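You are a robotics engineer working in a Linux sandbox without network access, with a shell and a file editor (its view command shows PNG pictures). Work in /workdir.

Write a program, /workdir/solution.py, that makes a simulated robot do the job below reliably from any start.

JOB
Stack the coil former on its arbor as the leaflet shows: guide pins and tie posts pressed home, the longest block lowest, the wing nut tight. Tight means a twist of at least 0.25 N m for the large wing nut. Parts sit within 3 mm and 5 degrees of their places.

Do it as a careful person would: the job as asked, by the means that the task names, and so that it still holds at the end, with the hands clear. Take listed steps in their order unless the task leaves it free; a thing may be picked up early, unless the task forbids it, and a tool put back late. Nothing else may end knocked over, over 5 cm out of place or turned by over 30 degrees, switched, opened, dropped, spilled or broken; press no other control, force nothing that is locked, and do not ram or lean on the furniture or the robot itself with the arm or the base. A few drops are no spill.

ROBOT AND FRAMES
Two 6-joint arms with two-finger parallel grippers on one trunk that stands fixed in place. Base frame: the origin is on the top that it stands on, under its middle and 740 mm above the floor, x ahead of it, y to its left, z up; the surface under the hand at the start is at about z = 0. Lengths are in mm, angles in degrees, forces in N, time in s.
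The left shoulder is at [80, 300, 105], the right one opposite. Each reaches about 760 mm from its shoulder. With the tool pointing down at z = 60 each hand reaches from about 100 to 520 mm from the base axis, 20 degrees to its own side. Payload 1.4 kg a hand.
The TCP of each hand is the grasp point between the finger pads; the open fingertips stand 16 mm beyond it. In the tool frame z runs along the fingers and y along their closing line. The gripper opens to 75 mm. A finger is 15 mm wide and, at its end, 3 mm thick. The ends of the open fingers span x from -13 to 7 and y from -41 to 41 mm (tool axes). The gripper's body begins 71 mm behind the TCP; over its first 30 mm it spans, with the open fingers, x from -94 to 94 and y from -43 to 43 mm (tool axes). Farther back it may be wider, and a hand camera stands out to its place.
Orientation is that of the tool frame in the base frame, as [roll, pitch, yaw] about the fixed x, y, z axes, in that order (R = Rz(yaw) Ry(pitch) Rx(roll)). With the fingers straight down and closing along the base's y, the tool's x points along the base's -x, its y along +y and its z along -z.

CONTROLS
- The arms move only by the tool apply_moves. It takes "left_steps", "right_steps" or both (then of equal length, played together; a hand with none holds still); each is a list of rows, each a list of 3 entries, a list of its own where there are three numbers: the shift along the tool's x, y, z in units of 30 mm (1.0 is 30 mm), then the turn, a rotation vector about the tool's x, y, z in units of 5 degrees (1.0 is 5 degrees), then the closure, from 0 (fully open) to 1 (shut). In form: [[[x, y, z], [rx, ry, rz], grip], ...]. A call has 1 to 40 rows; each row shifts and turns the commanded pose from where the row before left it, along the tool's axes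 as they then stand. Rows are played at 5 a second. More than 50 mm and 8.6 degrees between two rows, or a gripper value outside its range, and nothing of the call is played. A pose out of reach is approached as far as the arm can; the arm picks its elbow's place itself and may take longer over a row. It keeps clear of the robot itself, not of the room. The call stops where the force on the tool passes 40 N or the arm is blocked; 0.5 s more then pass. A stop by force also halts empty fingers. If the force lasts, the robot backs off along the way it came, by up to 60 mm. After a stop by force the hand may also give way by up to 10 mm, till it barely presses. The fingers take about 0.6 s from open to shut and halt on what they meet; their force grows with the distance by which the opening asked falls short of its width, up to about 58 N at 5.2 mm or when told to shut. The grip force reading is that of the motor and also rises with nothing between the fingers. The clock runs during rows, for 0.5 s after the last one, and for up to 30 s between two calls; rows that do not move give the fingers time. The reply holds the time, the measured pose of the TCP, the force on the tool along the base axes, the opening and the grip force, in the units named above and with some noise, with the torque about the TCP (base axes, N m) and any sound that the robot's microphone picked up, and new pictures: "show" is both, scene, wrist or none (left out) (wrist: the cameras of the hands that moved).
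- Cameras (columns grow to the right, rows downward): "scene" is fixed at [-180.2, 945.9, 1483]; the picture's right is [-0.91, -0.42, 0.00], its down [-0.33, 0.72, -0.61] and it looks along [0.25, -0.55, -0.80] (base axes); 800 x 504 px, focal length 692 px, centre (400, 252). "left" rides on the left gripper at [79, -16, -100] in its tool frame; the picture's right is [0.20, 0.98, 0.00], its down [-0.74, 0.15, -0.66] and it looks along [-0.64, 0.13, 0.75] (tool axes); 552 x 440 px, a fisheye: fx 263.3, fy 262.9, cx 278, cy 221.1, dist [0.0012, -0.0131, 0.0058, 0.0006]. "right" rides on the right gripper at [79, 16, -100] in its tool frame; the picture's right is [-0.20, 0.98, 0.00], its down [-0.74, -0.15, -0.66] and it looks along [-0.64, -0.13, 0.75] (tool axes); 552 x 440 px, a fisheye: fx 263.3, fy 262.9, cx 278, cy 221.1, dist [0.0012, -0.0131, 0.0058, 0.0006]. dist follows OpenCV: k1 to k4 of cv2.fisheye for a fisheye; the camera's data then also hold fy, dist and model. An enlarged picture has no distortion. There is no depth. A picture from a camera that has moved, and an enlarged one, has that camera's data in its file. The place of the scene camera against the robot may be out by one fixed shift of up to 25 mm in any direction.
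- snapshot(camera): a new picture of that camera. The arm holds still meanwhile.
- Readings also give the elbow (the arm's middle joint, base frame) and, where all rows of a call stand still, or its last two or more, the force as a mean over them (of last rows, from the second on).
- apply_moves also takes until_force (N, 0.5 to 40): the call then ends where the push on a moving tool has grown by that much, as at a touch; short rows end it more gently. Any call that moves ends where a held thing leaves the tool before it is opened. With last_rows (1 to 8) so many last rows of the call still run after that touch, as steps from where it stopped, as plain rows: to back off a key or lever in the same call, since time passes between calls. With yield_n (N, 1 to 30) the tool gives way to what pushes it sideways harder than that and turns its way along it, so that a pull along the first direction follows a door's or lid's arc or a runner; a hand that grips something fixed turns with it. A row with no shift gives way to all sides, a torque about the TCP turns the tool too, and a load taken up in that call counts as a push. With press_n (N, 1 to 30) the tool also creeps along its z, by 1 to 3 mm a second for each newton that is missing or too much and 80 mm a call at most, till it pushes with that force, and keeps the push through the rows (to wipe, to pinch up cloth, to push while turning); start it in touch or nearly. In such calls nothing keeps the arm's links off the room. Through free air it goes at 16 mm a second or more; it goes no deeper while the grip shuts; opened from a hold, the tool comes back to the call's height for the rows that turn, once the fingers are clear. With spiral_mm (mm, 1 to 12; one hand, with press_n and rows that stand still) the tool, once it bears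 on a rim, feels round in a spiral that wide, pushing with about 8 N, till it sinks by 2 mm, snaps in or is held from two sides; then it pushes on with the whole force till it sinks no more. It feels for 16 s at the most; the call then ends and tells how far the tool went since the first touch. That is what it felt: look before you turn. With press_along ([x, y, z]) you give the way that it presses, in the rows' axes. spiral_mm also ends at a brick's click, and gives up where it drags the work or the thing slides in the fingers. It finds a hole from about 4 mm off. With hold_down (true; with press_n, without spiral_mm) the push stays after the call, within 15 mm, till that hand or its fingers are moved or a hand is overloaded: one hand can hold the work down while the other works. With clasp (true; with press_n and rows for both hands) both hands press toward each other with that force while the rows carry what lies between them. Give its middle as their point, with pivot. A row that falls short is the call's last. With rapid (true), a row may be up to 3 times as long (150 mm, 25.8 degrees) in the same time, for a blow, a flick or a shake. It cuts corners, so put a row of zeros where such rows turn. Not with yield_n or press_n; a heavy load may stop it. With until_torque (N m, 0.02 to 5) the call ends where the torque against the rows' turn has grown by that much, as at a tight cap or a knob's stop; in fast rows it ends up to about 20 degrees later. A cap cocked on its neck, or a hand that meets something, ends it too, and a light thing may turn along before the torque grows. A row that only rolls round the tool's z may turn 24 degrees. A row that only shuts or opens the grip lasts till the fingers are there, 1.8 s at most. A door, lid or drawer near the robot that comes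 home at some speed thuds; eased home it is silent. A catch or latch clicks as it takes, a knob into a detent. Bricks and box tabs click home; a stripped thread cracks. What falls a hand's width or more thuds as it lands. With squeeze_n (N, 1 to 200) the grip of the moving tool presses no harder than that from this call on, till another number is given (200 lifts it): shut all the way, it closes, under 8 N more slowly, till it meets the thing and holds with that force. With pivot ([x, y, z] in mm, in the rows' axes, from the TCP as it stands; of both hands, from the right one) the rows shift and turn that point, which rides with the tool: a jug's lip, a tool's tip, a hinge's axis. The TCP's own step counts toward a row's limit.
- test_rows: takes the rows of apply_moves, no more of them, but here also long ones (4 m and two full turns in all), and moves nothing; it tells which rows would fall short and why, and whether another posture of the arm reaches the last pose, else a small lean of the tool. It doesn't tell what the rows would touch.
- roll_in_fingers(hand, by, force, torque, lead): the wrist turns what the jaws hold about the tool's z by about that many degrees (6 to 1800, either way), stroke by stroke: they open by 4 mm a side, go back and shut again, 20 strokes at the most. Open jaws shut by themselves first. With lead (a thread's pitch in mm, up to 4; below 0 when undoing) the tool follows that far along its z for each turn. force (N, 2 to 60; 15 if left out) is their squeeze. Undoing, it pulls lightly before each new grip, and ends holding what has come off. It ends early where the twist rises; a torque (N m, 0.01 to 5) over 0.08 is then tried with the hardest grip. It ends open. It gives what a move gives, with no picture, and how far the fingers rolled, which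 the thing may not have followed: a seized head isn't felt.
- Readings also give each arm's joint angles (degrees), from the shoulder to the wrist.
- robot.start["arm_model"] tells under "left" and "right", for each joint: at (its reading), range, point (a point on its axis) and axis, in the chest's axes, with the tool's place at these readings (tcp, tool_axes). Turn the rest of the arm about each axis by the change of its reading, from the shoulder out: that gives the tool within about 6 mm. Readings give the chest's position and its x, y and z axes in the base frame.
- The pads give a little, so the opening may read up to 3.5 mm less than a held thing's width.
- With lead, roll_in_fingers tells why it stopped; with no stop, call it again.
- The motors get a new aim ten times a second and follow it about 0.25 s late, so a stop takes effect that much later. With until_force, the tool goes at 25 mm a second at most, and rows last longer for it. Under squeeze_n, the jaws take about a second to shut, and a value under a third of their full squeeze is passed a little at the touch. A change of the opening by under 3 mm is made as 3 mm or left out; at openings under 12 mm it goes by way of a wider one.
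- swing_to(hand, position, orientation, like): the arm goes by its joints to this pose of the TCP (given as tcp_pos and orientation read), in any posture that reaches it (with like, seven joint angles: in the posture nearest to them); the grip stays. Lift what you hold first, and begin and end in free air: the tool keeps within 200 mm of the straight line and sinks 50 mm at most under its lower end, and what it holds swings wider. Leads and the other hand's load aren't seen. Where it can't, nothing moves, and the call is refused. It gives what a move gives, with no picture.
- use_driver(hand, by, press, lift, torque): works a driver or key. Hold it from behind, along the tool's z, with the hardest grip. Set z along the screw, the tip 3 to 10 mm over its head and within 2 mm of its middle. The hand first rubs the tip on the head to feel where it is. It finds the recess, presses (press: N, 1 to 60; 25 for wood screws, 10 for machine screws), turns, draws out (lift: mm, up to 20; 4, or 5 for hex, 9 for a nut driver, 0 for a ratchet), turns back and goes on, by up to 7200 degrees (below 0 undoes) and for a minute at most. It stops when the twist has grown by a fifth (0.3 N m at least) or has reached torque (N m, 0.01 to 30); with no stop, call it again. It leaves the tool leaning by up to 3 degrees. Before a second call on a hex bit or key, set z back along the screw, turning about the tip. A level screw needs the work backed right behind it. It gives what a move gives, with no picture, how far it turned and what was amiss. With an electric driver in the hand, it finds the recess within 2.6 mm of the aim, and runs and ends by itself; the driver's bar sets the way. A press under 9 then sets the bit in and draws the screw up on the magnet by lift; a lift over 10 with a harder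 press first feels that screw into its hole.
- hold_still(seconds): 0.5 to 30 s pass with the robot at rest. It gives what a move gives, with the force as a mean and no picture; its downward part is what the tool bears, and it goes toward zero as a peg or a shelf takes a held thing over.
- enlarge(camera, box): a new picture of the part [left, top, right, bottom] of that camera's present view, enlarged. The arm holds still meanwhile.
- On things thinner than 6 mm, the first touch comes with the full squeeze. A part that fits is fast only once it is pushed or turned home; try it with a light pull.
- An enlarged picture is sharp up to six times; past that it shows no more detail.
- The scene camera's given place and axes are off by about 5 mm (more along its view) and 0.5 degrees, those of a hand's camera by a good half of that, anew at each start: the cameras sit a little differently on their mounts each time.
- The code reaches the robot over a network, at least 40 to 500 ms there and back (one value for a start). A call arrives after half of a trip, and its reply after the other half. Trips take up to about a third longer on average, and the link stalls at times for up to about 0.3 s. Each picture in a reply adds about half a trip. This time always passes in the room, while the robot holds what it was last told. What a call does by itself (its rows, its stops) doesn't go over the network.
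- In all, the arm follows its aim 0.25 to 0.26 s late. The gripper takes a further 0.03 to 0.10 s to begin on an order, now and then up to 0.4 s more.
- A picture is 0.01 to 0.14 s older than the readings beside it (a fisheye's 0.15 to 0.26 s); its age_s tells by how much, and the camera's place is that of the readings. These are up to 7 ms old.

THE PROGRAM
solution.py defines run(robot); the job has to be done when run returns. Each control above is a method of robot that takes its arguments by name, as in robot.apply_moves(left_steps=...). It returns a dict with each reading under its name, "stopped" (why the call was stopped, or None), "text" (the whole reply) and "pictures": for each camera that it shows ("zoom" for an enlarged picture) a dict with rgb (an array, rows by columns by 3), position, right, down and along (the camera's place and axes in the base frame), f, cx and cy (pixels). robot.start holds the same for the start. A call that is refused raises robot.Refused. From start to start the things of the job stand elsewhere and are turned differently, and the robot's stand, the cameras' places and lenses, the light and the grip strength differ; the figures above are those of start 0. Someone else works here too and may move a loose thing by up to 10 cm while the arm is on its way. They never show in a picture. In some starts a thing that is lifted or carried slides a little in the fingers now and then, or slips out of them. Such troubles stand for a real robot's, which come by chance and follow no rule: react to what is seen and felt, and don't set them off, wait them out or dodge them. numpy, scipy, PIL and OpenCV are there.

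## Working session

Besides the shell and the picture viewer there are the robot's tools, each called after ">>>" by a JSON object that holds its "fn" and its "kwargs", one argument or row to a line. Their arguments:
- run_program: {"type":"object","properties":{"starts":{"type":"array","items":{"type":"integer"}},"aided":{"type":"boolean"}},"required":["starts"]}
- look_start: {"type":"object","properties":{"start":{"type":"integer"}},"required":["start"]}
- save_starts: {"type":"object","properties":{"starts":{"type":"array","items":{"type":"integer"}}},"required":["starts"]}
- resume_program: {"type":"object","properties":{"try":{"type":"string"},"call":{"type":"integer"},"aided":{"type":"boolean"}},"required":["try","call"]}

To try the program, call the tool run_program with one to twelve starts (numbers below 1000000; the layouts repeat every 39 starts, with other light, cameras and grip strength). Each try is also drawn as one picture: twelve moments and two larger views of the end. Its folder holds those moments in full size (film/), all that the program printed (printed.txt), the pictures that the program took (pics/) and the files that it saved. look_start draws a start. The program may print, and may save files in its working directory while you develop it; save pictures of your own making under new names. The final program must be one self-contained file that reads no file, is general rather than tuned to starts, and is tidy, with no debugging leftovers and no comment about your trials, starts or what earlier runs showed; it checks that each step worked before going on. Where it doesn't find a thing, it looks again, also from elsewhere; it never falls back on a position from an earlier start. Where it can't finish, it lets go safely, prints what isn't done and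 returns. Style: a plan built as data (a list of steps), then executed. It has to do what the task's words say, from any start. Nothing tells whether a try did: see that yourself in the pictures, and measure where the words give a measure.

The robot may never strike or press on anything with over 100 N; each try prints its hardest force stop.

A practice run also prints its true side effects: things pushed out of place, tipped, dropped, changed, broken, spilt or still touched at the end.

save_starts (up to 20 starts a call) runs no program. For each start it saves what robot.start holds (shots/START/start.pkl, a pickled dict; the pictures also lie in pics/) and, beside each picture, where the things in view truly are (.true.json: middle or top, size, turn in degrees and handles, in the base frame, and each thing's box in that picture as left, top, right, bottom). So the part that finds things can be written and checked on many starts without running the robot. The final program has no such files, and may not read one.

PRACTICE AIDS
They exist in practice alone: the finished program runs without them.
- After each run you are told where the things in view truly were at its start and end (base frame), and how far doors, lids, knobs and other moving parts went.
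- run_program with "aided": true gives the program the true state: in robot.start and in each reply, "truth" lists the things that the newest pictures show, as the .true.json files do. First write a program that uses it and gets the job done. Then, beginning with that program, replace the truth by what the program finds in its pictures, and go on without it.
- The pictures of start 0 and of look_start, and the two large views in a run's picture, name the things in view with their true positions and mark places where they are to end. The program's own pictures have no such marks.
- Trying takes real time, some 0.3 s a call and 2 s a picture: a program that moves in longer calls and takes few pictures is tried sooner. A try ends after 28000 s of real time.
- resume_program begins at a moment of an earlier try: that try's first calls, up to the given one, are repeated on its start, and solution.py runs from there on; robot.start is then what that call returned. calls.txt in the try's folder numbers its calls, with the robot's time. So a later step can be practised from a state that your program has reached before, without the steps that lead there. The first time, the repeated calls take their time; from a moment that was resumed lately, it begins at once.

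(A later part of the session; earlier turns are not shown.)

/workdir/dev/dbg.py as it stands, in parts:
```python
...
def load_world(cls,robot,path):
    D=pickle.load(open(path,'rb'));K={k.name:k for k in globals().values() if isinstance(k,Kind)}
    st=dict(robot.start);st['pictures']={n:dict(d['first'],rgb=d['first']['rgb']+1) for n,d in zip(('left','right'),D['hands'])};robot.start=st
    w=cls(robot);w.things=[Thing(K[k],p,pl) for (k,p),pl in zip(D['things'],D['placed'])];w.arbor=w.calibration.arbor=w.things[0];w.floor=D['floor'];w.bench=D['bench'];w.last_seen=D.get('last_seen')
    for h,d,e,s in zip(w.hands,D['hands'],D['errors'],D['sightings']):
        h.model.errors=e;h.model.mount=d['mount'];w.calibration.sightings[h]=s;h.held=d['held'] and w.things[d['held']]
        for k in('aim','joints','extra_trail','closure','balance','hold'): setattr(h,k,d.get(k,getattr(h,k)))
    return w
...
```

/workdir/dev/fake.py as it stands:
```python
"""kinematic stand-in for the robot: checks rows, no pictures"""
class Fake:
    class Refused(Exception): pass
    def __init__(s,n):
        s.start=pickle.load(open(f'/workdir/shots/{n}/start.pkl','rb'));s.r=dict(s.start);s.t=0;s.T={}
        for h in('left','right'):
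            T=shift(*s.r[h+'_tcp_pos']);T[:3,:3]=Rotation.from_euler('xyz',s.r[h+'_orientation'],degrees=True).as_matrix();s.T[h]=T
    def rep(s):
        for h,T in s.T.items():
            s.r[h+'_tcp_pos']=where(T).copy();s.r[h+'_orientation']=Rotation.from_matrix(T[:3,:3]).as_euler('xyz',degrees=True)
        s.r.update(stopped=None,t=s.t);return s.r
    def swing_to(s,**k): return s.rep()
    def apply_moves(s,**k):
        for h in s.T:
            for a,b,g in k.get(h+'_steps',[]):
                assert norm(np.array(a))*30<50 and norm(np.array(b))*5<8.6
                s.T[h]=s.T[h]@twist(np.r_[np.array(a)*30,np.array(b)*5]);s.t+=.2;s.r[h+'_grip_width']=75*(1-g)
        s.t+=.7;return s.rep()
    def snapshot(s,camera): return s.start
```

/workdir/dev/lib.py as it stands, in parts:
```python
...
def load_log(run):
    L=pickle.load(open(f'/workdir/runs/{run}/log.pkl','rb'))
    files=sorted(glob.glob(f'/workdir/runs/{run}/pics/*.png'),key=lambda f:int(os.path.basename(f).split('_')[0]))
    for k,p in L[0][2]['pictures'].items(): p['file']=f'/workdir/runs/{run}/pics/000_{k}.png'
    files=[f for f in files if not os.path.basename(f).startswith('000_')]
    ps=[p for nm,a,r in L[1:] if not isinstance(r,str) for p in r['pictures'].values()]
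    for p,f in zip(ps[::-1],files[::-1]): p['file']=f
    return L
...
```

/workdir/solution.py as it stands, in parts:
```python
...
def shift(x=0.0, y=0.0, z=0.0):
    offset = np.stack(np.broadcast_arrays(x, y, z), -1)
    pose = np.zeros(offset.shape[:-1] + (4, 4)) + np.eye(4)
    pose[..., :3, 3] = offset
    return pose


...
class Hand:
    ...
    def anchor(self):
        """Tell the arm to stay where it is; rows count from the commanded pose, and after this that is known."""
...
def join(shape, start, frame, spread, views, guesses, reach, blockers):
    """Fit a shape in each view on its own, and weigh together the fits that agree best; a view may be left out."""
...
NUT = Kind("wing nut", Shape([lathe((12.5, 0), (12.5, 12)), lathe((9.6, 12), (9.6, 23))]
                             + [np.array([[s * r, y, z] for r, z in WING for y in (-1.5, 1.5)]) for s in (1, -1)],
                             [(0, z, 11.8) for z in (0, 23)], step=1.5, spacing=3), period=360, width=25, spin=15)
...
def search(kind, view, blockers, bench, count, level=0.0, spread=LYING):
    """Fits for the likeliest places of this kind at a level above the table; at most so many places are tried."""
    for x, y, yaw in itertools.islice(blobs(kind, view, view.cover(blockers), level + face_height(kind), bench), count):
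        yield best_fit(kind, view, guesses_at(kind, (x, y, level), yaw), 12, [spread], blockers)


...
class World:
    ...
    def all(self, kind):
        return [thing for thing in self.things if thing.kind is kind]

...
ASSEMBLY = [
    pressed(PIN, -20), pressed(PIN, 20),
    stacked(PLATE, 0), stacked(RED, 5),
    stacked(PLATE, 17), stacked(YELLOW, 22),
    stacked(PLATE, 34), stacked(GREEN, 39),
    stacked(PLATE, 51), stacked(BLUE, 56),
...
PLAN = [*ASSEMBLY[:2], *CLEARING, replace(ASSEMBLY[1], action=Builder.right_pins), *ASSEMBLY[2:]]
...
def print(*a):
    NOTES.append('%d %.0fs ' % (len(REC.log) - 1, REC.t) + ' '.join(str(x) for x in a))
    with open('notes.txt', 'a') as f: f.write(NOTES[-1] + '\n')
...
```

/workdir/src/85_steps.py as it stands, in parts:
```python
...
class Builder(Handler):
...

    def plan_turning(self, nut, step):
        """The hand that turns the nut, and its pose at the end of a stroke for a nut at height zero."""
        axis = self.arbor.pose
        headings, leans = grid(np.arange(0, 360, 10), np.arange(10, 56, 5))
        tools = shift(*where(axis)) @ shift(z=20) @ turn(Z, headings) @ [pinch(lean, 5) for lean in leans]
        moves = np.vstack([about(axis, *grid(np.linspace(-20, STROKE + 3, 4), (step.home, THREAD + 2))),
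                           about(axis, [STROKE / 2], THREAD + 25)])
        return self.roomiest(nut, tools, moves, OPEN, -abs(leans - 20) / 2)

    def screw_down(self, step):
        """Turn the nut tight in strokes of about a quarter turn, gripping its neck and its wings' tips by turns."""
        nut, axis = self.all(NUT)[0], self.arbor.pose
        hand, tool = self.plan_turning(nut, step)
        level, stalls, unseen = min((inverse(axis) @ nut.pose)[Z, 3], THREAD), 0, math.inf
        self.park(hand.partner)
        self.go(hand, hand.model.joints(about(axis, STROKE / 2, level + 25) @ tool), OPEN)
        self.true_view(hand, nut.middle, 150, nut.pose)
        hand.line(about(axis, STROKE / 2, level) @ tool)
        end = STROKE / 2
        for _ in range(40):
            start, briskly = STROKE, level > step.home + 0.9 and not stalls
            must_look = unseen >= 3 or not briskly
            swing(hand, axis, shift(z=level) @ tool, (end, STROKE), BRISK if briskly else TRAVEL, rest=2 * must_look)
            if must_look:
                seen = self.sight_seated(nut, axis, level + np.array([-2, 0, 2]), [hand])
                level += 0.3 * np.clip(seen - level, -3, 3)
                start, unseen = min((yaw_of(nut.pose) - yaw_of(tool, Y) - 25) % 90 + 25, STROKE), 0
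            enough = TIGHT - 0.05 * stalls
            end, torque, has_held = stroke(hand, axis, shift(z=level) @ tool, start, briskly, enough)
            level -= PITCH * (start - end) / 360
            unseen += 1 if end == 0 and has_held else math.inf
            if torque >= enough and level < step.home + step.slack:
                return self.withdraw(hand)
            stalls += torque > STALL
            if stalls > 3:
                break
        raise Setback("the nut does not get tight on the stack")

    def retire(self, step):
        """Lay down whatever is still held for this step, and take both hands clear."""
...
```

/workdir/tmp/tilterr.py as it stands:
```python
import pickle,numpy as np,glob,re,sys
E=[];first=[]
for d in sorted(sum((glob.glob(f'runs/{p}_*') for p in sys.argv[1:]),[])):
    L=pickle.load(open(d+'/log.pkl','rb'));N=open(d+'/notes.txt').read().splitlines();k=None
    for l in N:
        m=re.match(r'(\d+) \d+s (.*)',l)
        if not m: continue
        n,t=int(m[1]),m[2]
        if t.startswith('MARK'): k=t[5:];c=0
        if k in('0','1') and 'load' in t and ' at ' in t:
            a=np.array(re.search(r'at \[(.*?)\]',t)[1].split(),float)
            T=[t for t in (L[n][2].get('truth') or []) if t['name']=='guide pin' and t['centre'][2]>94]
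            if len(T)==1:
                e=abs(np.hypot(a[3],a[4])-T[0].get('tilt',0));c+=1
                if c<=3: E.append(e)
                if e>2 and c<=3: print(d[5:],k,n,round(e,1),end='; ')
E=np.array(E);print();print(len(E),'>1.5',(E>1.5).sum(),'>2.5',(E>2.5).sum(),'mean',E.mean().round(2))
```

>>> {"fn": "run_program", "kwargs": {
  "starts": [510,517,525,530,539,540,541,556,584,283,367,428],
  "aided": true
}}

```text
start 510: the program ran to its end; ended at 317 s after 141 calls; force stops 0; side effects: none; picture: runs/038_start510/film.png
truly, at the start (base frame, mm): cheek plate middle [245.0, 207.0, 17.0], turned 13.0 degrees; red former block middle [448.0, -602.0, 6.0], turned 96.0 degrees; cheek plate middle [265.0, 122.0, 17.0], turned 13.0 degrees; yellow former block middle [488.0, -194.0, 6.0], turned -28.0 degrees; cheek plate middle [285.0, 36.0, 17.0], turned 13.0 degrees; green former block middle [599.0, -527.0, 6.0], turned 117.0 degrees; cheek plate middle [381.0, 239.0, 17.0], turned 13.0 degrees; blue former block middle [334.0, -429.0, 6.0], turned -142.0 degrees; cheek plate middle [401.0, 154.0, 17.0], turned 13.0 degrees; white former block middle [293.0, -288.0, 6.0], turned -121.0 degrees; cheek plate middle [421.0, 69.0, 17.0], turned 13.0 degrees; guide pin middle [445.0, -298.0, 59.0], turned -91.0 degrees; guide pin middle [495.0, -299.0, 59.0], turned -91.0 degrees; brass tie post middle [235.0, -48.0, 7.0], turned 168.0 degrees; brass tie post middle [509.0, -360.0, 7.0], turned -160.0 degrees; large wing nut middle [209.0, -366.0, 11.0], turned -91.0 degrees
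truly, at the end (base frame, mm): cheek plate middle [245.0, 207.0, 17.0], turned 13.0 degrees; red former block middle [448.0, -602.0, 6.0], turned 96.0 degrees; cheek plate middle [265.0, 122.0, 17.0], turned 13.0 degrees; yellow former block middle [488.0, -194.0, 6.0], turned -28.0 degrees; cheek plate middle [285.0, 36.0, 17.0], turned 13.0 degrees; green former block middle [599.0, -527.0, 6.0], turned 117.0 degrees; cheek plate middle [381.0, 239.0, 17.0], turned 13.0 degrees; blue former block middle [334.0, -429.0, 6.0], turned -142.0 degrees; cheek plate middle [401.0, 154.0, 17.0], turned 13.0 degrees; white former block middle [293.0, -288.0, 6.0], turned -121.0 degrees; cheek plate middle [421.0, 69.0, 17.0], turned 13.0 degrees; guide pin middle [385.0, -154.0, 92.0], turned -72.0 degrees; guide pin middle [385.0, -115.0, 92.0], turned -120.0 degrees; brass tie post middle [235.0, -48.0, 7.0], turned 168.0 degrees; brass tie post middle [509.0, -360.0, 7.0], turned -160.0 degrees; large wing nut middle [209.0, -366.0, 11.0], turned -91.0 degrees
139 307s The coil former is stacked and its nut is tight. | setbacks 1 | wall 465 cpu 56

start 517: the program ran to its end; ended at 312 s after 137 calls; force stops 0; side effects: none; picture: runs/038_start517/film.png
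truly, at the start (base frame, mm): cheek plate middle [340.0, 479.0, 17.0], turned -24.0 degrees; red former block middle [586.0, -325.0, 6.0], turned 129.0 degrees; cheek plate middle [304.0, 399.0, 17.0], turned -24.0 degrees; yellow former block middle [289.0, 139.0, 6.0], turned -132.0 degrees; cheek plate middle [268.0, 319.0, 17.0], turned -24.0 degrees; green former block middle [449.0, -123.0, 6.0], turned 28.0 degrees; cheek plate middle [468.0, 422.0, 17.0], turned -24.0 degrees; blue former block middle [265.0, -300.0, 6.0], turned 85.0 degrees; cheek plate middle [432.0, 342.0, 17.0], turned -24.0 degrees; white former block middle [256.0, -194.0, 6.0], turned 42.0 degrees; cheek plate middle [396.0, 262.0, 17.0], turned -24.0 degrees; guide pin middle [305.0, -112.0, 59.0], turned -90.0 degrees; guide pin middle [355.0, -111.0, 59.0], turned -90.0 degrees; brass tie post middle [321.0, -8.0, 7.0], turned -122.0 degrees; brass tie post middle [212.0, -330.0, 7.0], turned 84.0 degrees; large wing nut middle [482.0, 12.0, 11.0], turned 13.0 degrees
truly, at the end (base frame, mm): cheek plate middle [340.0, 479.0, 17.0], turned -24.0 degrees; red former block middle [586.0, -325.0, 6.0], turned 129.0 degrees; cheek plate middle [304.0, 399.0, 17.0], turned -24.0 degrees; yellow former block middle [289.0, 139.0, 6.0], turned -132.0 degrees; cheek plate middle [268.0, 319.0, 17.0], turned -24.0 degrees; green former block middle [449.0, -123.0, 6.0], turned 28.0 degrees; cheek plate middle [468.0, 422.0, 17.0], turned -24.0 degrees; blue former block middle [265.0, -300.0, 6.0], turned 85.0 degrees; cheek plate middle [432.0, 342.0, 17.0], turned -24.0 degrees; white former block middle [256.0, -194.0, 6.0], turned 42.0 degrees; cheek plate middle [396.0,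 262.0, 17.0], turned -24.0 degrees; guide pin middle [385.0, 45.0, 92.0], turned -1.0 degrees; guide pin middle [385.0, 85.0, 92.0], turned -152.0 degrees; brass tie post middle [321.0, -8.0, 7.0], turned -122.0 degrees; brass tie post middle [212.0, -330.0, 7.0], turned 84.0 degrees; large wing nut middle [482.0, 12.0, 11.0], turned 13.0 degrees
135 303s The coil former is stacked and its nut is tight. | setbacks 1 | wall 395 cpu 44

start 525: the program ran to its end; ended at 310 s after 122 calls; force stops 0; side effects: none; picture: runs/038_start525/film.png
truly, at the start (base frame, mm): cheek plate middle [244.0, 339.0, 17.0], turned 20.0 degrees; red former block middle [572.0, -262.0, 6.0], turned 149.0 degrees; cheek plate middle [273.0, 256.0, 17.0], turned 20.0 degrees; yellow former block middle [208.0, 40.0, 6.0], turned 73.0 degrees; cheek plate middle [303.0, 173.0, 17.0], turned 20.0 degrees; green former block middle [486.0, -105.0, 6.0], turned 168.0 degrees; cheek plate middle [376.0, 385.0, 17.0], turned 20.0 degrees; blue former block middle [205.0, -357.0, 6.0], turned -176.0 degrees; cheek plate middle [405.0, 303.0, 17.0], turned 20.0 degrees; white former block middle [453.0, -334.0, 6.0], turned -8.0 degrees; cheek plate middle [435.0, 220.0, 17.0], turned 20.0 degrees; guide pin middle [347.0, -175.0, 59.0], turned -86.0 degrees; guide pin middle [397.0, -171.0, 59.0], turned -86.0 degrees; brass tie post middle [189.0, -259.0, 7.0], turned 9.0 degrees; brass tie post middle [452.0, 23.0, 7.0], turned 106.0 degrees; large wing nut middle [157.0, -122.0, 11.0], turned -55.0 degrees
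truly, at the end (base frame, mm): cheek plate middle [244.0, 339.0, 17.0], turned 20.0 degrees; red former block middle [572.0, -262.0, 6.0], turned 149.0 degrees; cheek plate middle [273.0, 256.0, 17.0], turned 20.0 degrees; cheek plate middle [303.0, 173.0, 17.0], turned 20.0 degrees; green former block middle [486.0, -105.0, 6.0], turned 168.0 degrees; cheek plate middle [376.0, 385.0, 17.0], turned 20.0 degrees; blue former block middle [205.0, -357.0, 6.0], turned -176.0 degrees; cheek plate middle [405.0, 303.0, 17.0], turned 20.0 degrees; white former block middle [453.0, -334.0, 6.0], turned -8.0 degrees; cheek plate middle [435.0, 220.0, 17.0], turned 20.0 degrees; guide pin middle [385.0, -55.0, 93.0], turned -75.0 degrees; guide pin middle [385.0, -15.0, 92.0], turned 180.0 degrees; brass tie post middle [189.0, -259.0, 7.0], turned 9.0 degrees; brass tie post middle [452.0, 23.0, 7.0], turned 106.0 degrees; large wing nut middle [157.0, -122.0, 11.0], turned -55.0 degrees; ribbed plate rest middle [339.0, 279.0, 7.0], turned -70.0 degrees
120 299s The coil former is stacked and its nut is tight. | setbacks 0 | wall 358 cpu 40

start 530: the program ran to its end; ended at 258 s after 112 calls; force stops 0; side effects: none; picture: runs/038_start530/film.png
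truly, at the start (base frame, mm): cheek plate middle [272.0, 350.0, 17.0], turned 3.0 degrees; red former block middle [110.0, -99.0, 6.0], turned -5.0 degrees; cheek plate middle [276.0, 262.0, 17.0], turned 3.0 degrees; yellow former block middle [190.0, -230.0, 6.0], turned 117.0 degrees; cheek plate middle [280.0, 175.0, 17.0], turned 3.0 degrees; green former block middle [483.0, -326.0, 6.0], turned -99.0 degrees; cheek plate middle [411.0, 357.0, 17.0], turned 3.0 degrees; blue former block middle [398.0, -266.0, 6.0], turned 56.0 degrees; cheek plate middle [416.0, 269.0, 17.0], turned 3.0 degrees; white former block middle [423.0, 63.0, 6.0], turned -86.0 degrees; cheek plate middle [420.0, 182.0, 17.0], turned 3.0 degrees; guide pin middle [308.0, -161.0, 59.0], turned -103.0 degrees; guide pin middle [357.0, -172.0, 59.0], turned -103.0 degrees; brass tie post middle [152.0, 91.0, 7.0], turned 37.0 degrees; brass tie post middle [211.0, -327.0, 7.0], turned -1.0 degrees; large wing nut middle [410.0, -23.0, 11.0], turned 29.0 degrees
truly, at the end (base frame, mm): cheek plate middle [272.0, 350.0, 17.0], turned 3.0 degrees; red former block middle [110.0, -99.0, 6.0], turned -5.0 degrees; cheek plate middle [276.0, 262.0, 17.0], turned 3.0 degrees; yellow former block middle [190.0, -230.0, 6.0], turned 117.0 degrees; cheek plate middle [280.0, 175.0, 17.0], turned 3.0 degrees; green former block middle [483.0, -326.0, 6.0], turned -99.0 degrees; cheek plate middle [411.0, 357.0, 17.0], turned 3.0 degrees; blue former block middle [398.0, -266.0, 6.0], turned 56.0 degrees; cheek plate middle [416.0, 269.0, 17.0], turned 3.0 degrees; white former block middle [423.0, 63.0, 6.0], turned -86.0 degrees; cheek plate middle [420.0, 182.0, 17.0], turned 3.0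 degrees; guide pin middle [335.0, -5.0, 93.0], turned -30.0 degrees; guide pin middle [335.0, 34.0, 92.0], turned -123.0 degrees; brass tie post middle [211.0, -327.0, 7.0], turned -1.0 degrees; large wing nut middle [410.0, -23.0, 11.0], turned 29.0 degrees; ribbed plate rest middle [346.0, 266.0, 7.0], turned -87.0 degrees
110 249s The coil former is stacked and its nut is tight. | setbacks 1 | wall 370 cpu 55

start 539: the program ran to its end; ended at 239 s after 106 calls; force stops 0; side effects: none; picture: runs/038_start539/film.png
truly, at the start (base frame, mm): cheek plate middle [200.0, 396.0, 17.0], turned 4.0 degrees; red former block middle [421.0, -367.0, 6.0], turned -25.0 degrees; cheek plate middle [205.0, 308.0, 17.0], turned 4.0 degrees; yellow former block middle [121.0, -13.0, 6.0], turned -88.0 degrees; cheek plate middle [211.0, 221.0, 17.0], turned 4.0 degrees; green former block middle [524.0, -236.0, 6.0], turned 144.0 degrees; cheek plate middle [340.0, 405.0, 17.0], turned 4.0 degrees; blue former block middle [182.0, -308.0, 6.0], turned 47.0 degrees; cheek plate middle [345.0, 317.0, 17.0], turned 4.0 degrees; white former block middle [255.0, 67.0, 6.0], turned 140.0 degrees; cheek plate middle [350.0, 229.0, 17.0], turned 4.0 degrees; guide pin middle [291.0, -116.0, 59.0], turned -81.0 degrees; guide pin middle [341.0, -108.0, 59.0], turned -81.0 degrees; brass tie post middle [411.0, 49.0, 7.0], turned -123.0 degrees; brass tie post middle [366.0, -280.0, 7.0], turned 173.0 degrees; large wing nut middle [432.0, -73.0, 11.0], turned 119.0 degrees
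truly, at the end (base frame, mm): cheek plate middle [200.0, 396.0, 17.0], turned 4.0 degrees; red former block middle [421.0, -367.0, 6.0], turned -25.0 degrees; cheek plate middle [205.0, 308.0, 17.0], turned 4.0 degrees; yellow former block middle [121.0, -13.0, 6.0], turned -88.0 degrees; cheek plate middle [211.0, 221.0, 17.0], turned 4.0 degrees; green former block middle [524.0, -236.0, 6.0], turned 144.0 degrees; cheek plate middle [340.0, 405.0, 17.0], turned 4.0 degrees; blue former block middle [182.0, -308.0, 6.0], turned 47.0 degrees; cheek plate middle [345.0, 317.0, 17.0], turned 4.0 degrees; white former block middle [255.0, 67.0, 6.0], turned 140.0 degrees; cheek plate middle [350.0, 229.0, 17.0], turned 4.0 degrees; guide pin middle [335.0, -5.0, 92.0], turned -15.0 degrees; guide pin middle [335.0, 35.0, 92.0], turned -150.0 degrees; brass tie post middle [411.0, 49.0, 7.0], turned -123.0 degrees; brass tie post middle [366.0, -280.0, 7.0], turned 173.0 degrees; large wing nut middle [432.0, -73.0, 11.0], turned 119.0 degrees
104 230s The coil former is stacked and its nut is tight. | setbacks 1 | wall 327 cpu 40

start 540: the program ran to its end; ended at 362 s after 151 calls; force stops 0; side effects: none; picture: runs/038_start540/film.png
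truly, at the start (base frame, mm): cheek plate middle [306.0, 442.0, 17.0], turned -14.0 degrees; red former block middle [451.0, -409.0, 6.0], turned 107.0 degrees; cheek plate middle [284.0, 357.0, 17.0], turned -14.0 degrees; yellow former block middle [326.0, -108.0, 6.0], turned -127.0 degrees; cheek plate middle [263.0, 272.0, 17.0], turned -14.0 degrees; green former block middle [522.0, -183.0, 6.0], turned -30.0 degrees; cheek plate middle [441.0, 408.0, 17.0], turned -14.0 degrees; blue former block middle [90.0, -137.0, 6.0], turned 69.0 degrees; cheek plate middle [420.0, 322.0, 17.0], turned -14.0 degrees; white former block middle [411.0, -259.0, 6.0], turned -151.0 degrees; cheek plate middle [399.0, 237.0, 17.0], turned -14.0 degrees; guide pin middle [434.0, -86.0, 59.0], turned -96.0 degrees; guide pin middle [483.0, -91.0, 59.0], turned -96.0 degrees; brass tie post middle [274.0, 147.0, 7.0], turned 154.0 degrees; brass tie post middle [237.0, -281.0, 7.0], turned -161.0 degrees; large wing nut middle [457.0, 35.0, 11.0], turned -111.0 degrees
truly, at the end (base frame, mm): cheek plate middle [306.0, 442.0, 17.0], turned -14.0 degrees; red former block middle [451.0, -409.0, 6.0], turned 107.0 degrees; cheek plate middle [284.0, 357.0, 17.0], turned -14.0 degrees; yellow former block middle [326.0, -108.0, 6.0], turned -127.0 degrees; cheek plate middle [263.0, 272.0, 17.0], turned -14.0 degrees; green former block middle [522.0, -183.0, 6.0], turned -30.0 degrees; cheek plate middle [441.0, 408.0, 17.0], turned -14.0 degrees; blue former block middle [90.0, -137.0, 6.0], turned 69.0 degrees; cheek plate middle [420.0, 322.0, 17.0], turned -14.0 degrees; white former block middle [411.0, -259.0, 6.0], turned -151.0 degrees; cheek plate middle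 [399.0, 237.0, 17.0], turned -14.0 degrees; guide pin middle [385.0, 45.0, 93.0], turned -75.0 degrees; guide pin middle [385.0, 85.0, 92.0], turned -151.0 degrees; brass tie post middle [274.0, 147.0, 7.0], turned 154.0 degrees; brass tie post middle [237.0, -281.0, 7.0], turned -161.0 degrees; large wing nut middle [457.0, 35.0, 11.0], turned -111.0 degrees
149 352s The coil former is stacked and its nut is tight. | setbacks 0 | wall 411 cpu 42

start 541: the program ran to its end; ended at 256 s after 114 calls; force stops 0; side effects: none; picture: runs/038_start541/film.png
truly, at the start (base frame, mm): cheek plate middle [340.0, 383.0, 17.0], turned -24.0 degrees; red former block middle [574.0, -348.0, 6.0], turned 178.0 degrees; cheek plate middle [304.0, 303.0, 17.0], turned -24.0 degrees; yellow former block middle [479.0, -79.0, 6.0], turned -63.0 degrees; cheek plate middle [268.0, 223.0, 17.0], turned -24.0 degrees; green former block middle [473.0, -173.0, 6.0], turned -172.0 degrees; cheek plate middle [468.0, 325.0, 17.0], turned -24.0 degrees; blue former block middle [214.0, -262.0, 6.0], turned -20.0 degrees; cheek plate middle [431.0, 245.0, 17.0], turned -24.0 degrees; white former block middle [349.0, -382.0, 6.0], turned 92.0 degrees; cheek plate middle [395.0, 165.0, 17.0], turned -24.0 degrees; guide pin middle [360.0, -267.0, 59.0], turned -69.0 degrees; guide pin middle [408.0, -247.0, 59.0], turned -63.0 degrees; brass tie post middle [311.0, -188.0, 7.0], turned 114.0 degrees; brass tie post middle [511.0, 64.0, 7.0], turned 37.0 degrees; large wing nut middle [273.0, 60.0, 11.0], turned 71.0 degrees
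truly, at the end (base frame, mm): cheek plate middle [340.0, 383.0, 17.0], turned -24.0 degrees; red former block middle [574.0, -348.0, 6.0], turned 178.0 degrees; cheek plate middle [304.0, 303.0, 17.0], turned -24.0 degrees; yellow former block middle [479.0, -79.0, 6.0], turned -63.0 degrees; cheek plate middle [268.0, 223.0, 17.0], turned -24.0 degrees; green former block middle [473.0, -173.0, 6.0], turned -172.0 degrees; cheek plate middle [468.0, 325.0, 17.0], turned -24.0 degrees; blue former block middle [214.0, -262.0, 6.0], turned -20.0 degrees; cheek plate middle [431.0, 245.0, 17.0], turned -24.0 degrees; white former block middle [349.0, -382.0, 6.0], turned 92.0 degrees; cheek plate middle [395.0, 165.0, 17.0], turned -24.0 degrees; guide pin middle [385.0, -55.0, 92.0], turned -75.0 degrees; guide pin middle [385.0, -16.0, 92.0], turned -145.0 degrees; brass tie post middle [311.0, -188.0, 7.0], turned 114.0 degrees; brass tie post middle [511.0, 64.0, 7.0], turned 37.0 degrees; large wing nut middle [273.0, 60.0, 11.0], turned 71.0 degrees
112 246s The coil former is stacked and its nut is tight. | setbacks 0 | wall 351 cpu 39

start 556: the program ran to its end; ended at 309 s after 116 calls; force stops 0; side effects: none; picture: runs/038_start556/film.png
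truly, at the start (base frame, mm): cheek plate middle [340.0, 479.0, 17.0], turned -24.0 degrees; red former block middle [586.0, -325.0, 6.0], turned 129.0 degrees; cheek plate middle [304.0, 399.0, 17.0], turned -24.0 degrees; yellow former block middle [289.0, 139.0, 6.0], turned -132.0 degrees; cheek plate middle [268.0, 319.0, 17.0], turned -24.0 degrees; green former block middle [449.0, -123.0, 6.0], turned 28.0 degrees; cheek plate middle [468.0, 422.0, 17.0], turned -24.0 degrees; blue former block middle [265.0, -300.0, 6.0], turned 85.0 degrees; cheek plate middle [432.0, 342.0, 17.0], turned -24.0 degrees; white former block middle [256.0, -194.0, 6.0], turned 42.0 degrees; cheek plate middle [396.0, 262.0, 17.0], turned -24.0 degrees; guide pin middle [305.0, -112.0, 59.0], turned -90.0 degrees; guide pin middle [355.0, -111.0, 59.0], turned -90.0 degrees; brass tie post middle [321.0, -8.0, 7.0], turned -122.0 degrees; brass tie post middle [212.0, -330.0, 7.0], turned 84.0 degrees; large wing nut middle [482.0, 12.0, 11.0], turned 13.0 degrees
truly, at the end (base frame, mm): cheek plate middle [340.0, 479.0, 17.0], turned -24.0 degrees; red former block middle [586.0, -325.0, 6.0], turned 129.0 degrees; cheek plate middle [304.0, 399.0, 17.0], turned -24.0 degrees; yellow former block middle [289.0, 139.0, 6.0], turned -132.0 degrees; cheek plate middle [268.0, 319.0, 17.0], turned -24.0 degrees; green former block middle [449.0, -123.0, 6.0], turned 28.0 degrees; cheek plate middle [468.0, 422.0, 17.0], turned -24.0 degrees; blue former block middle [265.0, -300.0, 6.0], turned 85.0 degrees; cheek plate middle [432.0, 342.0, 17.0], turned -24.0 degrees; white former block middle [256.0, -194.0, 6.0], turned 42.0 degrees; cheek plate middle [396.0,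 262.0, 17.0], turned -24.0 degrees; guide pin middle [385.0, 45.0, 92.0], turned -1.0 degrees; guide pin middle [385.0, 85.0, 92.0], turned -135.0 degrees; brass tie post middle [321.0, -8.0, 7.0], turned -122.0 degrees; brass tie post middle [212.0, -330.0, 7.0], turned 84.0 degrees; large wing nut middle [482.0, 12.0, 11.0], turned 13.0 degrees
114 298s The coil former is stacked and its nut is tight. | setbacks 1 | wall 386 cpu 47

start 584: the program ran to its end; ended at 534 s after 222 calls; force stops 0; side effects: none; picture: runs/038_start584/film.png
truly, at the start (base frame, mm): cheek plate middle [319.0, 545.0, 17.0], turned -5.0 degrees; red former block middle [498.0, -168.0, 6.0], turned -44.0 degrees; cheek plate middle [312.0, 458.0, 17.0], turned -5.0 degrees; yellow former block middle [432.0, -274.0, 6.0], turned -21.0 degrees; cheek plate middle [304.0, 370.0, 17.0], turned -5.0 degrees; green former block middle [356.0, -30.0, 6.0], turned 65.0 degrees; cheek plate middle [459.0, 533.0, 17.0], turned -5.0 degrees; blue former block middle [202.0, -115.0, 6.0], turned 130.0 degrees; cheek plate middle [451.0, 445.0, 17.0], turned -5.0 degrees; white former block middle [266.0, -217.0, 6.0], turned -40.0 degrees; cheek plate middle [443.0, 358.0, 17.0], turned -5.0 degrees; guide pin middle [455.0, 64.0, 59.0], turned -98.0 degrees; guide pin middle [505.0, 56.0, 59.0], turned -98.0 degrees; brass tie post middle [248.0, 268.0, 7.0], turned -39.0 degrees; brass tie post middle [319.0, 138.0, 6.0], turned -48.0 degrees; large wing nut middle [133.0, 10.0, 11.0], turned -175.0 degrees
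truly, at the end (base frame, mm): cheek plate middle [319.0, 545.0, 17.0], turned -5.0 degrees; red former block middle [498.0, -168.0, 6.0], turned -44.0 degrees; cheek plate middle [312.0, 458.0, 17.0], turned -5.0 degrees; yellow former block middle [432.0, -274.0, 6.0], turned -21.0 degrees; cheek plate middle [304.0, 370.0, 17.0], turned -5.0 degrees; green former block middle [356.0, -30.0, 6.0], turned 65.0 degrees; cheek plate middle [459.0, 533.0, 17.0], turned -5.0 degrees; blue former block middle [202.0, -115.0, 6.0], turned 130.0 degrees; cheek plate middle [451.0, 445.0, 17.0], turned -5.0 degrees; white former block middle [266.0, -217.0, 6.0], turned -40.0 degrees; cheek plate middle [443.0, 358.0, 17.0], turned -5.0 degrees; guide pin middle [385.0, 145.0, 93.0], turned -61.0 degrees; guide pin middle [384.0, 184.0, 92.0], turned 169.0 degrees; brass tie post middle [248.0, 268.0, 7.0], turned -39.0 degrees; brass tie post middle [319.0, 138.0, 6.0], turned -48.0 degrees; large wing nut middle [133.0, 10.0, 11.0], turned -175.0 degrees
220 524s The coil former is stacked and its nut is tight. | setbacks 1 | wall 583 cpu 62

start 283: the program ran to its end; ended at 263 s after 111 calls; force stops 0; side effects: none; picture: runs/038_start283/film.png
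truly, at the start (base frame, mm): cheek plate middle [340.0, 479.0, 17.0], turned -24.0 degrees; red former block middle [586.0, -325.0, 6.0], turned 129.0 degrees; cheek plate middle [304.0, 399.0, 17.0], turned -24.0 degrees; yellow former block middle [289.0, 139.0, 6.0], turned -132.0 degrees; cheek plate middle [268.0, 319.0, 17.0], turned -24.0 degrees; green former block middle [449.0, -123.0, 6.0], turned 28.0 degrees; cheek plate middle [468.0, 422.0, 17.0], turned -24.0 degrees; blue former block middle [265.0, -300.0, 6.0], turned 85.0 degrees; cheek plate middle [432.0, 342.0, 17.0], turned -24.0 degrees; white former block middle [256.0, -194.0, 6.0], turned 42.0 degrees; cheek plate middle [396.0, 262.0, 17.0], turned -24.0 degrees; guide pin middle [305.0, -112.0, 59.0], turned -90.0 degrees; guide pin middle [355.0, -111.0, 59.0], turned -90.0 degrees; brass tie post middle [321.0, -8.0, 7.0], turned -122.0 degrees; brass tie post middle [212.0, -330.0, 7.0], turned 84.0 degrees; large wing nut middle [482.0, 12.0, 11.0], turned 13.0 degrees
truly, at the end (base frame, mm): cheek plate middle [340.0, 479.0, 17.0], turned -24.0 degrees; red former block middle [586.0, -325.0, 6.0], turned 129.0 degrees; cheek plate middle [304.0, 399.0, 17.0], turned -24.0 degrees; yellow former block middle [289.0, 139.0, 6.0], turned -132.0 degrees; cheek plate middle [268.0, 319.0, 17.0], turned -24.0 degrees; green former block middle [449.0, -123.0, 6.0], turned 28.0 degrees; cheek plate middle [468.0, 422.0, 17.0], turned -24.0 degrees; blue former block middle [265.0, -300.0, 6.0], turned 85.0 degrees; cheek plate middle [432.0, 342.0, 17.0], turned -24.0 degrees; white former block middle [256.0, -194.0, 6.0], turned 42.0 degrees; cheek plate middle [396.0,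 262.0, 17.0], turned -24.0 degrees; guide pin middle [385.0, 45.0, 92.0], turned -60.0 degrees; guide pin middle [385.0, 85.0, 92.0], turned -152.0 degrees; brass tie post middle [321.0, -8.0, 7.0], turned -122.0 degrees; brass tie post middle [212.0, -330.0, 7.0], turned 84.0 degrees; large wing nut middle [482.0, 12.0, 11.0], turned 13.0 degrees
109 253s The coil former is stacked and its nut is tight. | setbacks 1 | wall 342 cpu 39

start 367: the program ran to its end; ended at 254 s after 113 calls; force stops 0; side effects: none; picture: runs/038_start367/film.png
truly, at the start (base frame, mm): cheek plate middle [345.0, 313.0, 17.0], turned -4.0 degrees; red former block middle [529.0, -426.0, 6.0], turned 85.0 degrees; cheek plate middle [339.0, 226.0, 17.0], turned -4.0 degrees; yellow former block middle [324.0, -331.0, 6.0], turned 141.0 degrees; cheek plate middle [333.0, 138.0, 17.0], turned -4.0 degrees; green former block middle [367.0, -480.0, 6.0], turned -113.0 degrees; cheek plate middle [484.0, 304.0, 17.0], turned -4.0 degrees; blue former block middle [213.0, -201.0, 6.0], turned 58.0 degrees; cheek plate middle [478.0, 217.0, 17.0], turned -4.0 degrees; white former block middle [325.0, -219.0, 6.0], turned -29.0 degrees; cheek plate middle [473.0, 129.0, 17.0], turned -4.0 degrees; guide pin middle [407.0, -207.0, 59.0], turned -89.0 degrees; guide pin middle [457.0, -206.0, 59.0], turned -89.0 degrees; brass tie post middle [438.0, -45.0, 7.0], turned -78.0 degrees; brass tie post middle [570.0, -236.0, 7.0], turned 180.0 degrees; large wing nut middle [213.0, 136.0, 11.0], turned 42.0 degrees
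truly, at the end (base frame, mm): cheek plate middle [345.0, 313.0, 17.0], turned -4.0 degrees; red former block middle [529.0, -426.0, 6.0], turned 85.0 degrees; cheek plate middle [339.0, 226.0, 17.0], turned -4.0 degrees; yellow former block middle [324.0, -331.0, 6.0], turned 141.0 degrees; cheek plate middle [333.0, 138.0, 17.0], turned -4.0 degrees; green former block middle [367.0, -480.0, 6.0], turned -113.0 degrees; cheek plate middle [484.0, 304.0, 17.0], turned -4.0 degrees; blue former block middle [213.0, -201.0, 6.0], turned 58.0 degrees; cheek plate middle [478.0, 217.0, 17.0], turned -4.0 degrees; white former block middle [325.0, -219.0, 6.0], turned -29.0 degrees; cheek plate middle [473.0, 129.0, 17.0], turned -4.0 degrees; guide pin middle [385.0, -55.0, 92.0], turned -75.0 degrees; guide pin middle [385.0, -15.0, 92.0], turned -150.0 degrees; brass tie post middle [438.0, -45.0, 7.0], turned -78.0 degrees; brass tie post middle [570.0, -236.0, 7.0], turned 180.0 degrees; large wing nut middle [213.0, 136.0, 11.0], turned 42.0 degrees
111 245s The coil former is stacked and its nut is tight. | setbacks 0 | wall 360 cpu 49

start 428: the program ran to its end; ended at 270 s after 116 calls; force stops 0; side effects: none; picture: runs/038_start428/film.png
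truly, at the start (base frame, mm): cheek plate middle [319.0, 545.0, 17.0], turned -5.0 degrees; red former block middle [498.0, -168.0, 6.0], turned -44.0 degrees; cheek plate middle [312.0, 458.0, 17.0], turned -5.0 degrees; yellow former block middle [432.0, -274.0, 6.0], turned -21.0 degrees; cheek plate middle [304.0, 370.0, 17.0], turned -5.0 degrees; green former block middle [356.0, -30.0, 6.0], turned 65.0 degrees; cheek plate middle [459.0, 533.0, 17.0], turned -5.0 degrees; blue former block middle [202.0, -115.0, 6.0], turned 130.0 degrees; cheek plate middle [451.0, 445.0, 17.0], turned -5.0 degrees; white former block middle [266.0, -217.0, 6.0], turned -40.0 degrees; cheek plate middle [443.0, 358.0, 17.0], turned -5.0 degrees; guide pin middle [455.0, 64.0, 59.0], turned -98.0 degrees; guide pin middle [505.0, 56.0, 59.0], turned -98.0 degrees; brass tie post middle [248.0, 268.0, 7.0], turned -39.0 degrees; brass tie post middle [319.0, 138.0, 6.0], turned -48.0 degrees; large wing nut middle [133.0, 10.0, 11.0], turned -175.0 degrees
truly, at the end (base frame, mm): cheek plate middle [319.0, 545.0, 17.0], turned -5.0 degrees; red former block middle [498.0, -168.0, 6.0], turned -44.0 degrees; cheek plate middle [312.0, 458.0, 17.0], turned -5.0 degrees; yellow former block middle [432.0, -274.0, 6.0], turned -21.0 degrees; cheek plate middle [304.0, 370.0, 17.0], turned -5.0 degrees; green former block middle [356.0, -30.0, 6.0], turned 65.0 degrees; cheek plate middle [459.0, 533.0, 17.0], turned -5.0 degrees; blue former block middle [202.0, -115.0, 6.0], turned 130.0 degrees; cheek plate middle [451.0, 445.0, 17.0], turned -5.0 degrees; white former block middle [266.0, -217.0, 6.0], turned -40.0 degrees; cheek plate middle [443.0, 358.0, 17.0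], turned -5.0 degrees; guide pin middle [385.0, 145.0, 92.0], turned -60.0 degrees; guide pin middle [385.0, 185.0, 92.0], turned -166.0 degrees; brass tie post middle [248.0, 268.0, 7.0], turned -39.0 degrees; brass tie post middle [319.0, 138.0, 6.0], turned -48.0 degrees; large wing nut middle [133.0, 10.0, 11.0], turned -175.0 degrees
114 260s The coil former is stacked and its nut is tight. | setbacks 0 | wall 370 cpu 44
```

```bash
cd /workdir; python3 tmp/tilterr.py 038; python3 tmp/pinang.py 038; for d in runs/038_*; do echo "== ${d: -3}"; grep -h "LEAN\|Setback\|nudge\|put down" $d/notes.txt | sed 's/\.0\b//g; s/  */ /g; s/ [0-9]*s / /' | cut -c1-130; done
```

```text
68 >1.5 1 >2.5 0 mean 0.36
24
pin 0 30 45 12 dips [1, 1, 1, 1, 1, 1, 2, 2, 2, 3, 3, 5] sb 0
pin 1 10 20 1 dips [2] sb 0
pin 1 20 30 1 dips [2] sb 0
pin 1 30 45 10 dips [1, 1, 1, 1, 1, 1, 2, 2, 2, 2] sb 0
== 283
84 Setback: the guide pin lies otherwise than it did.
109 LEAN [ 0.5 -0.4] 0.77 [ 0.4 -0.1] 0.75 arbor [0.87] true [([385, 45], 0), ([385, 85], 0)]
== 367
111 LEAN [0.4 0.3] 0.77 [ 0.6 -0.2] 0.76 arbor [0.85] true [([385, -55], 0), ([385, -15], 0)]
== 428
114 LEAN [-0.4 -0.3] 0.69 [-0.3 0.3] 0.72 arbor [0.86] true [([385, 145], 0), ([385, 185], 0)]
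== 510
113 Setback: the guide pin lies otherwise than it did.
139 LEAN [0.3 0.1] 0.77 [-0.4 0.1] 0.74 arbor [0.83] true [([385, -154], 0), ([385, -115], 0)]
== 517
111 Setback: the guide pin lies otherwise than it did.
135 LEAN [ 0.8 -0.2] 0.74 [0.4 0.4] 0.76 arbor [0.85] true [([385, 45], 0), ([385, 85], 0)]
== 525
120 LEAN [0.9 0. ] 0.79 [0.1 0.2] 0.79 arbor [0.88] true [([385, -55], 0), ([385, -15], 0)]
== 530
63 Setback: the guide pin lies otherwise than it did.
110 LEAN [ 0.5 -0.9] 0.76 [0.1 0. ] 0.75 arbor [0.87] true [([335, -5], 0), ([335, 34], 1)]
== 539
57 Setback: the guide pin lies otherwise than it did.
104 LEAN [0.4 0.3] 0.73 [ 0.9 -0.2] 0.77 arbor [0.87] true [([335, -5], 0), ([335, 35], 0)]
== 540
149 LEAN [-0.2 -0.1] 0.79 [0.5 0.7] 0.73 arbor [0.86] true [([385, 45], 0), ([385, 85], 0)]
== 541
112 LEAN [0.5 0.2] 0.7 [ 0.4 -1.1] 0.72 arbor [0.89] true [([385, -55], 0), ([385, -16], 1)]
== 556
89 Setback: the guide pin lies otherwise than it did.
114 LEAN [ 0.7 -0.6] 0.78 [0.4 0.4] 0.79 arbor [0.89] true [([385, 45], 0), ([385, 85], 0)]
== 584
191 Setback: the guide pin lies otherwise than it did.
220 LEAN [-0.4 -0.7] 0.74 [0.1 1.1] 0.77 arbor [0.85] true [([385, 145], 1), ([384, 184], 0)]
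```

```bash
cd /workdir; rm -f tmp/EXPERIMENT tmp/STOP; awk 'length>120' src/*.py; diff -u0 -r src_033 src | grep -v "^@@\|^diff\|^---" | awk '/^\+\+\+ src\/85/{skip=1} /^\+\+\+ src\/90/{skip=0} !skip || /^-/' | cut -c1-150; cat tmp/t3.py; ls runs/032_*/state_16.pkl | head -12; python3 -m pyflakes --version
```

```text
+++ src/60_space.py	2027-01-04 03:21:02.897706116 +0000
-        """Of these tool poses, the one with the most room after each of the moves; as (rating, index or None)."""
+        """Of these tool poses, the one with the most room after each of the moves; as (rating, index or None).
+
+        The fingers have one opening throughout, or one for each move.
+        """
-            for posture in joints[:, n]:
-                gap = min(gap, self.clearance(posture, opening)) if gap >= 2 else gap
+            for posture, width in zip(joints[:, n], np.broadcast_to(opening, len(moves))):
+                gap = min(gap, self.clearance(posture, width)) if gap >= 2 else gap
+++ src/80_handling.py	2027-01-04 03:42:59.824640735 +0000
-        if strides(np.array([planned, tool]))[0] > 40 or norm(where(tool) - where(planned)) > 10:
+        if strides(np.array([planned, tool]))[0] > 40 or norm(where(tool) - where(planned)) > 10 + 2 * self.setbacks:
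+        def sameness(sight):
+            """How little this line of sight adds; a pin has to be seen from the side, and apart from the shaft."""
+            if hand.held.kind is not PIN:
+                return abs(sight @ own)
+            level, apart = unit(sight * (1, 1, 0)), (0.65, 0.85)[self.setbacks % 2]
+            return abs(level @ own) + 3 * (apart - abs(level @ self.arbor.pose[:3, Y])).clip(0)
+
-            abs(steepness(sight) - steep) + 50 * abs(sight @ own) + 0.05 * norm(joints - watcher.joints)), blockers)
+            abs(steepness(sight) - steep) + 50 * sameness(sight) + 0.05 * norm(joints - watcher.joints)), blockers)
-        for attempt in range(10):
-            if self.setbacks % (6 if step.kind is PIN else 3) == 0 and not self.depth(step, hand.load):
-        bonus = np.random.default_rng(self.setbacks).uniform(0, 3 * self.setbacks, len(leans)) - abs(leans - 20) / 2
-        ways = {hand: self.room(hand, [nut]).best_way(tools, moves, OPEN, bonus) for hand in self.hands}
-        hand = max(ways, key=lambda hand: ways[hand][0])
-        if ways[hand][1] is None:
-            raise Setback("no hand has room to turn the nut")
-        return hand, tools[ways[hand][1]]
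-        for hand in self.hands:
+++ src/90_plan.py	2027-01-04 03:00:58.084875987 +0000
-PLAN = ASSEMBLY[:2] + CLEARING + ASSEMBLY[2:]
+PLAN = [*ASSEMBLY[:2], *CLEARING, replace(ASSEMBLY[1], action=Builder.right_pins), *ASSEMBLY[2:]]
exec(open('/workdir/dev/lib.py').read());exec(open('/workdir/dev/fake.py').read())
src=open('/workdir/dev/dbg.py').read();exec(src[src.index('def load_world'):src.index('def mark')])
for run in sys.argv[1:]:
  for holder in (None,):
    L=load_log(run);n=[int(l.split()[0]) for l in open(f'/workdir/runs/{run}/notes.txt') if 'MARK 2' in l][0]
    while L[n][0]=='enlarge': n-=1
    F=Fake(0);F.start=dict(L[n][2]);F.r=dict(F.start,text='')
    for h in('left','right'):
        T=shift(*F.r[h+'_tcp_pos']);T[:3,:3]=Rotation.from_euler('xyz',F.r[h+'_orientation'],degrees=True).as_matrix();F.T[h]=T
    z=[with_rgb(run,0,r) for nm,a,r in L[:n] if nm=='enlarge'][-1]
    F.enlarge=lambda **k:z
    am=F.apply_moves
    def am2(**k):
        r=am(**k)
        for h in('left','right'): r[h+'_grip_width']=max(r[h+'_grip_width'],5)
        return r
    F.apply_moves=am2
    W=load_world(Builder,F,f'/workdir/runs/{run}/state_2.pkl')
    for h in W.hands: h.anchor()
    if holder is not None:
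        h=W.hands[holder];W.park(h);h.held=W.spare(PLATE)[0];h.hold=inverse(PLATE.grips[14])
    tv=W.true_view;S=[]
    def tv2(h,p,*a):
        v=tv(h,p,*a);s=unit(p-v.eye);S.append((h.name[0],round(math.degrees(math.atan2(s[1],s[0]))),round(steepness(s))));return v
    W.true_view=tv2
    ro=W.roomiest
    def ro2(pin,*a):
        h,T=ro(pin,*a);S.append((round(yaw_of(T,Y)),round(math.degrees(math.acos(-T[2,2]))),round(leeway(h.model.joints(T))),[round(W.room(h,[pin]).clearance(h.model.joints(T),o)) for o in(0,22)]));return h,T
    W.roomiest=ro2
    t=time.time();W.leaning_pins();t1=time.time()-t
    W.true_view=tv
    for pin in W.all(PIN):
        try: W.set_upright(pin,pin.pose@turn(X,2)@turn(Y,1.5),0.1)
        except Setback as e: S.append(str(e))
    print(run,holder,where(W.arbor.pose).round(),S,round(t1,1),round(time.time()-t,1),flush=True)
runs/032_start390/state_16.pkl
runs/032_start391/state_16.pkl
runs/032_start392/state_16.pkl
runs/032_start394/state_16.pkl
runs/032_start395/state_16.pkl
runs/032_start396/state_16.pkl
runs/032_start399/state_16.pkl
runs/032_start401/state_16.pkl
runs/032_start409/state_16.pkl
runs/032_start410/state_16.pkl
runs/032_start411/state_16.pkl
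python3.13: No module named pyflakes
```

```bash
cd /workdir; export OMP_NUM_THREADS=1; cat > tmp/t4.py <<'E'
exec(open('/workdir/dev/lib.py').read());exec(open('/workdir/dev/fake.py').read())
src=open('/workdir/dev/dbg.py').read();exec(src[src.index('def load_world'):src.index('def mark')])
import textwrap
o=open('/workdir/src_033/85_steps.py').read();exec(textwrap.dedent(o[o.index('    def plan_turning'):o.index('    def screw_down')]))
for run in sys.argv[1:]:
    L=load_log(run);n=[int(l.split()[0]) for l in open(f'/workdir/runs/{run}/notes.txt') if 'MARK 16' in l][0]
    while L[n][0]=='enlarge': n-=1
    F=Fake(0);F.start=dict(L[n][2]);F.r=dict(F.start,text='')
    for h in('left','right'):
        T=shift(*F.r[h+'_tcp_pos']);T[:3,:3]=Rotation.from_euler('xyz',F.r[h+'_orientation'],degrees=True).as_matrix();F.T[h]=T
    W=load_world(Builder,F,f'/workdir/runs/{run}/state_16.pkl')
    for h in W.hands: h.anchor()
    for W.setbacks in(0,2):
        a=W.plan_turning(W.all(NUT)[0],ASSEMBLY[-1]);b=plan_turning(W,W.all(NUT)[0],ASSEMBLY[-1]);print(run,a[0] is b[0],np.allclose(a[1],b[1]))
    W.retire(PLAN[0]);print('retired')
E
timeout 200 python3 tmp/t4.py 032_start390 032_start395
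python3 - <<'E'
import glob,re,collections
C=collections.Counter()
for d in glob.glob('runs/032_*'):
    k=None;c=0
    for l in open(d+'/notes.txt'):
        if 'MARK' in l:
            if c: C[c]+=1
            if c>3: print(d,k,c)
            k=l.split()[-1];c=0
        c+='dip 98.0 11' in l
print(sorted(C.items()))
E
dev/build.sh final; python3 - <<'E'
import ast,re
s=open('/workdir/solution.py').read();t=ast.parse(s)
names=[n.name for n in ast.walk(t) if isinstance(n,(ast.FunctionDef,ast.ClassDef))]+[x.id for n in t.body if isinstance(n,ast.Assign) for g in n.targets for x in ast.walk(g) if isinstance(x,ast.Name)]+[a.asname or a.name for n in t.body if isinstance(n,(ast.Import,ast.ImportFrom)) for a in n.names]
print('unused',[n for n in set(names) if len(re.findall(r'\b'+re.escape(n)+r'\b',s))<2])
print([l.strip() for l in s.splitlines() if re.search(r'\bprint\(|\bopen\(|pickle|truth|TODO',l)])
E
head -30 solution.py
```

```text
032_start390 True True
032_start390 True True
retired
032_start395 True True
032_start395 True True
retired
[(1, 131), (2, 1)]
2375 solution.py
unused []
['print(f"Setback: {setback}.")', 'print("The coil former is stacked and its nut is tight.")', 'print(f"Stopped: {setback}. Not done: {\', \'.join(left)}.")']
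"""Stack the coil former on its arbor as the leaflet shows.

The hand cameras find every part by colour and fit its known shape to the edges in the picture.  Sightings of
the arbor correct the arms' readings as the work goes on.  Grips and paths are searched in a model of the table,
and each step of PLAN is checked by sight, sound or torque before the next begins.

Lengths are in mm, angles in degrees, forces in N.  A pose is a 4 x 4 matrix; most helpers take stacks of them.
"""
import contextlib
import functools
import itertools
import math
import re
from dataclasses import dataclass, field, replace

import cv2
import numpy as np
from scipy.sparse.csgraph import dijkstra
from scipy.spatial import ConvexHull
from scipy.spatial.distance import cdist
from scipy.spatial.transform import Rotation

# ---------------------------------------------------------------------------------------------------- geometry

RAD = math.pi / 180
X, Y, Z = 0, 1, 2
inverse = np.linalg.inv


class Setback(Exception):
```

```bash
cd /workdir; rm -rf src_039; cp -r src src_039; cp solution.py tmp/solution_039.py; python3 - <<'E'
import glob,collections
S=collections.defaultdict(list)
for d in sorted(glob.glob('runs/*_start*')):
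    r,s=d[5:].split('_start');s=int(''.join(c for c in s.split('_')[0] if c.isdigit()))
    if 30<=int(r[:3])<=34: S[s%39].append(int(r[:3]))
print({k:S[k] for k in range(39)})
print(sorted({int(''.join(c for c in d.split('_start')[1].split('_')[0] if c.isdigit())) for d in glob.glob('runs/*_start*')})[-20:])
E
ls shots | sort -n | tail -3
```

```text
{0: [32], 1: [32], 2: [32], 3: [33], 4: [32], 5: [32], 6: [32], 7: [33], 8: [32], 9: [32], 10: [30, 31, 33], 11: [32], 12: [30, 33], 13: [33], 14: [33], 15: [34], 16: [30, 30, 30, 31, 31, 31, 31, 33], 17: [34], 18: [33], 19: [32], 20: [32], 21: [32], 22: [33], 23: [34], 24: [30, 30, 31, 31, 31, 33], 25: [33], 26: [], 27: [34], 28: [33], 29: [34], 30: [34], 31: [34], 32: [34], 33: [30, 34], 34: [], 35: [34], 36: [30], 37: [30, 30, 31, 31, 31, 34], 38: [30, 31, 34]}
[559, 560, 561, 562, 563, 564, 568, 569, 570, 571, 573, 574, 575, 576, 577, 578, 579, 581, 583, 584]
36
37
38
```

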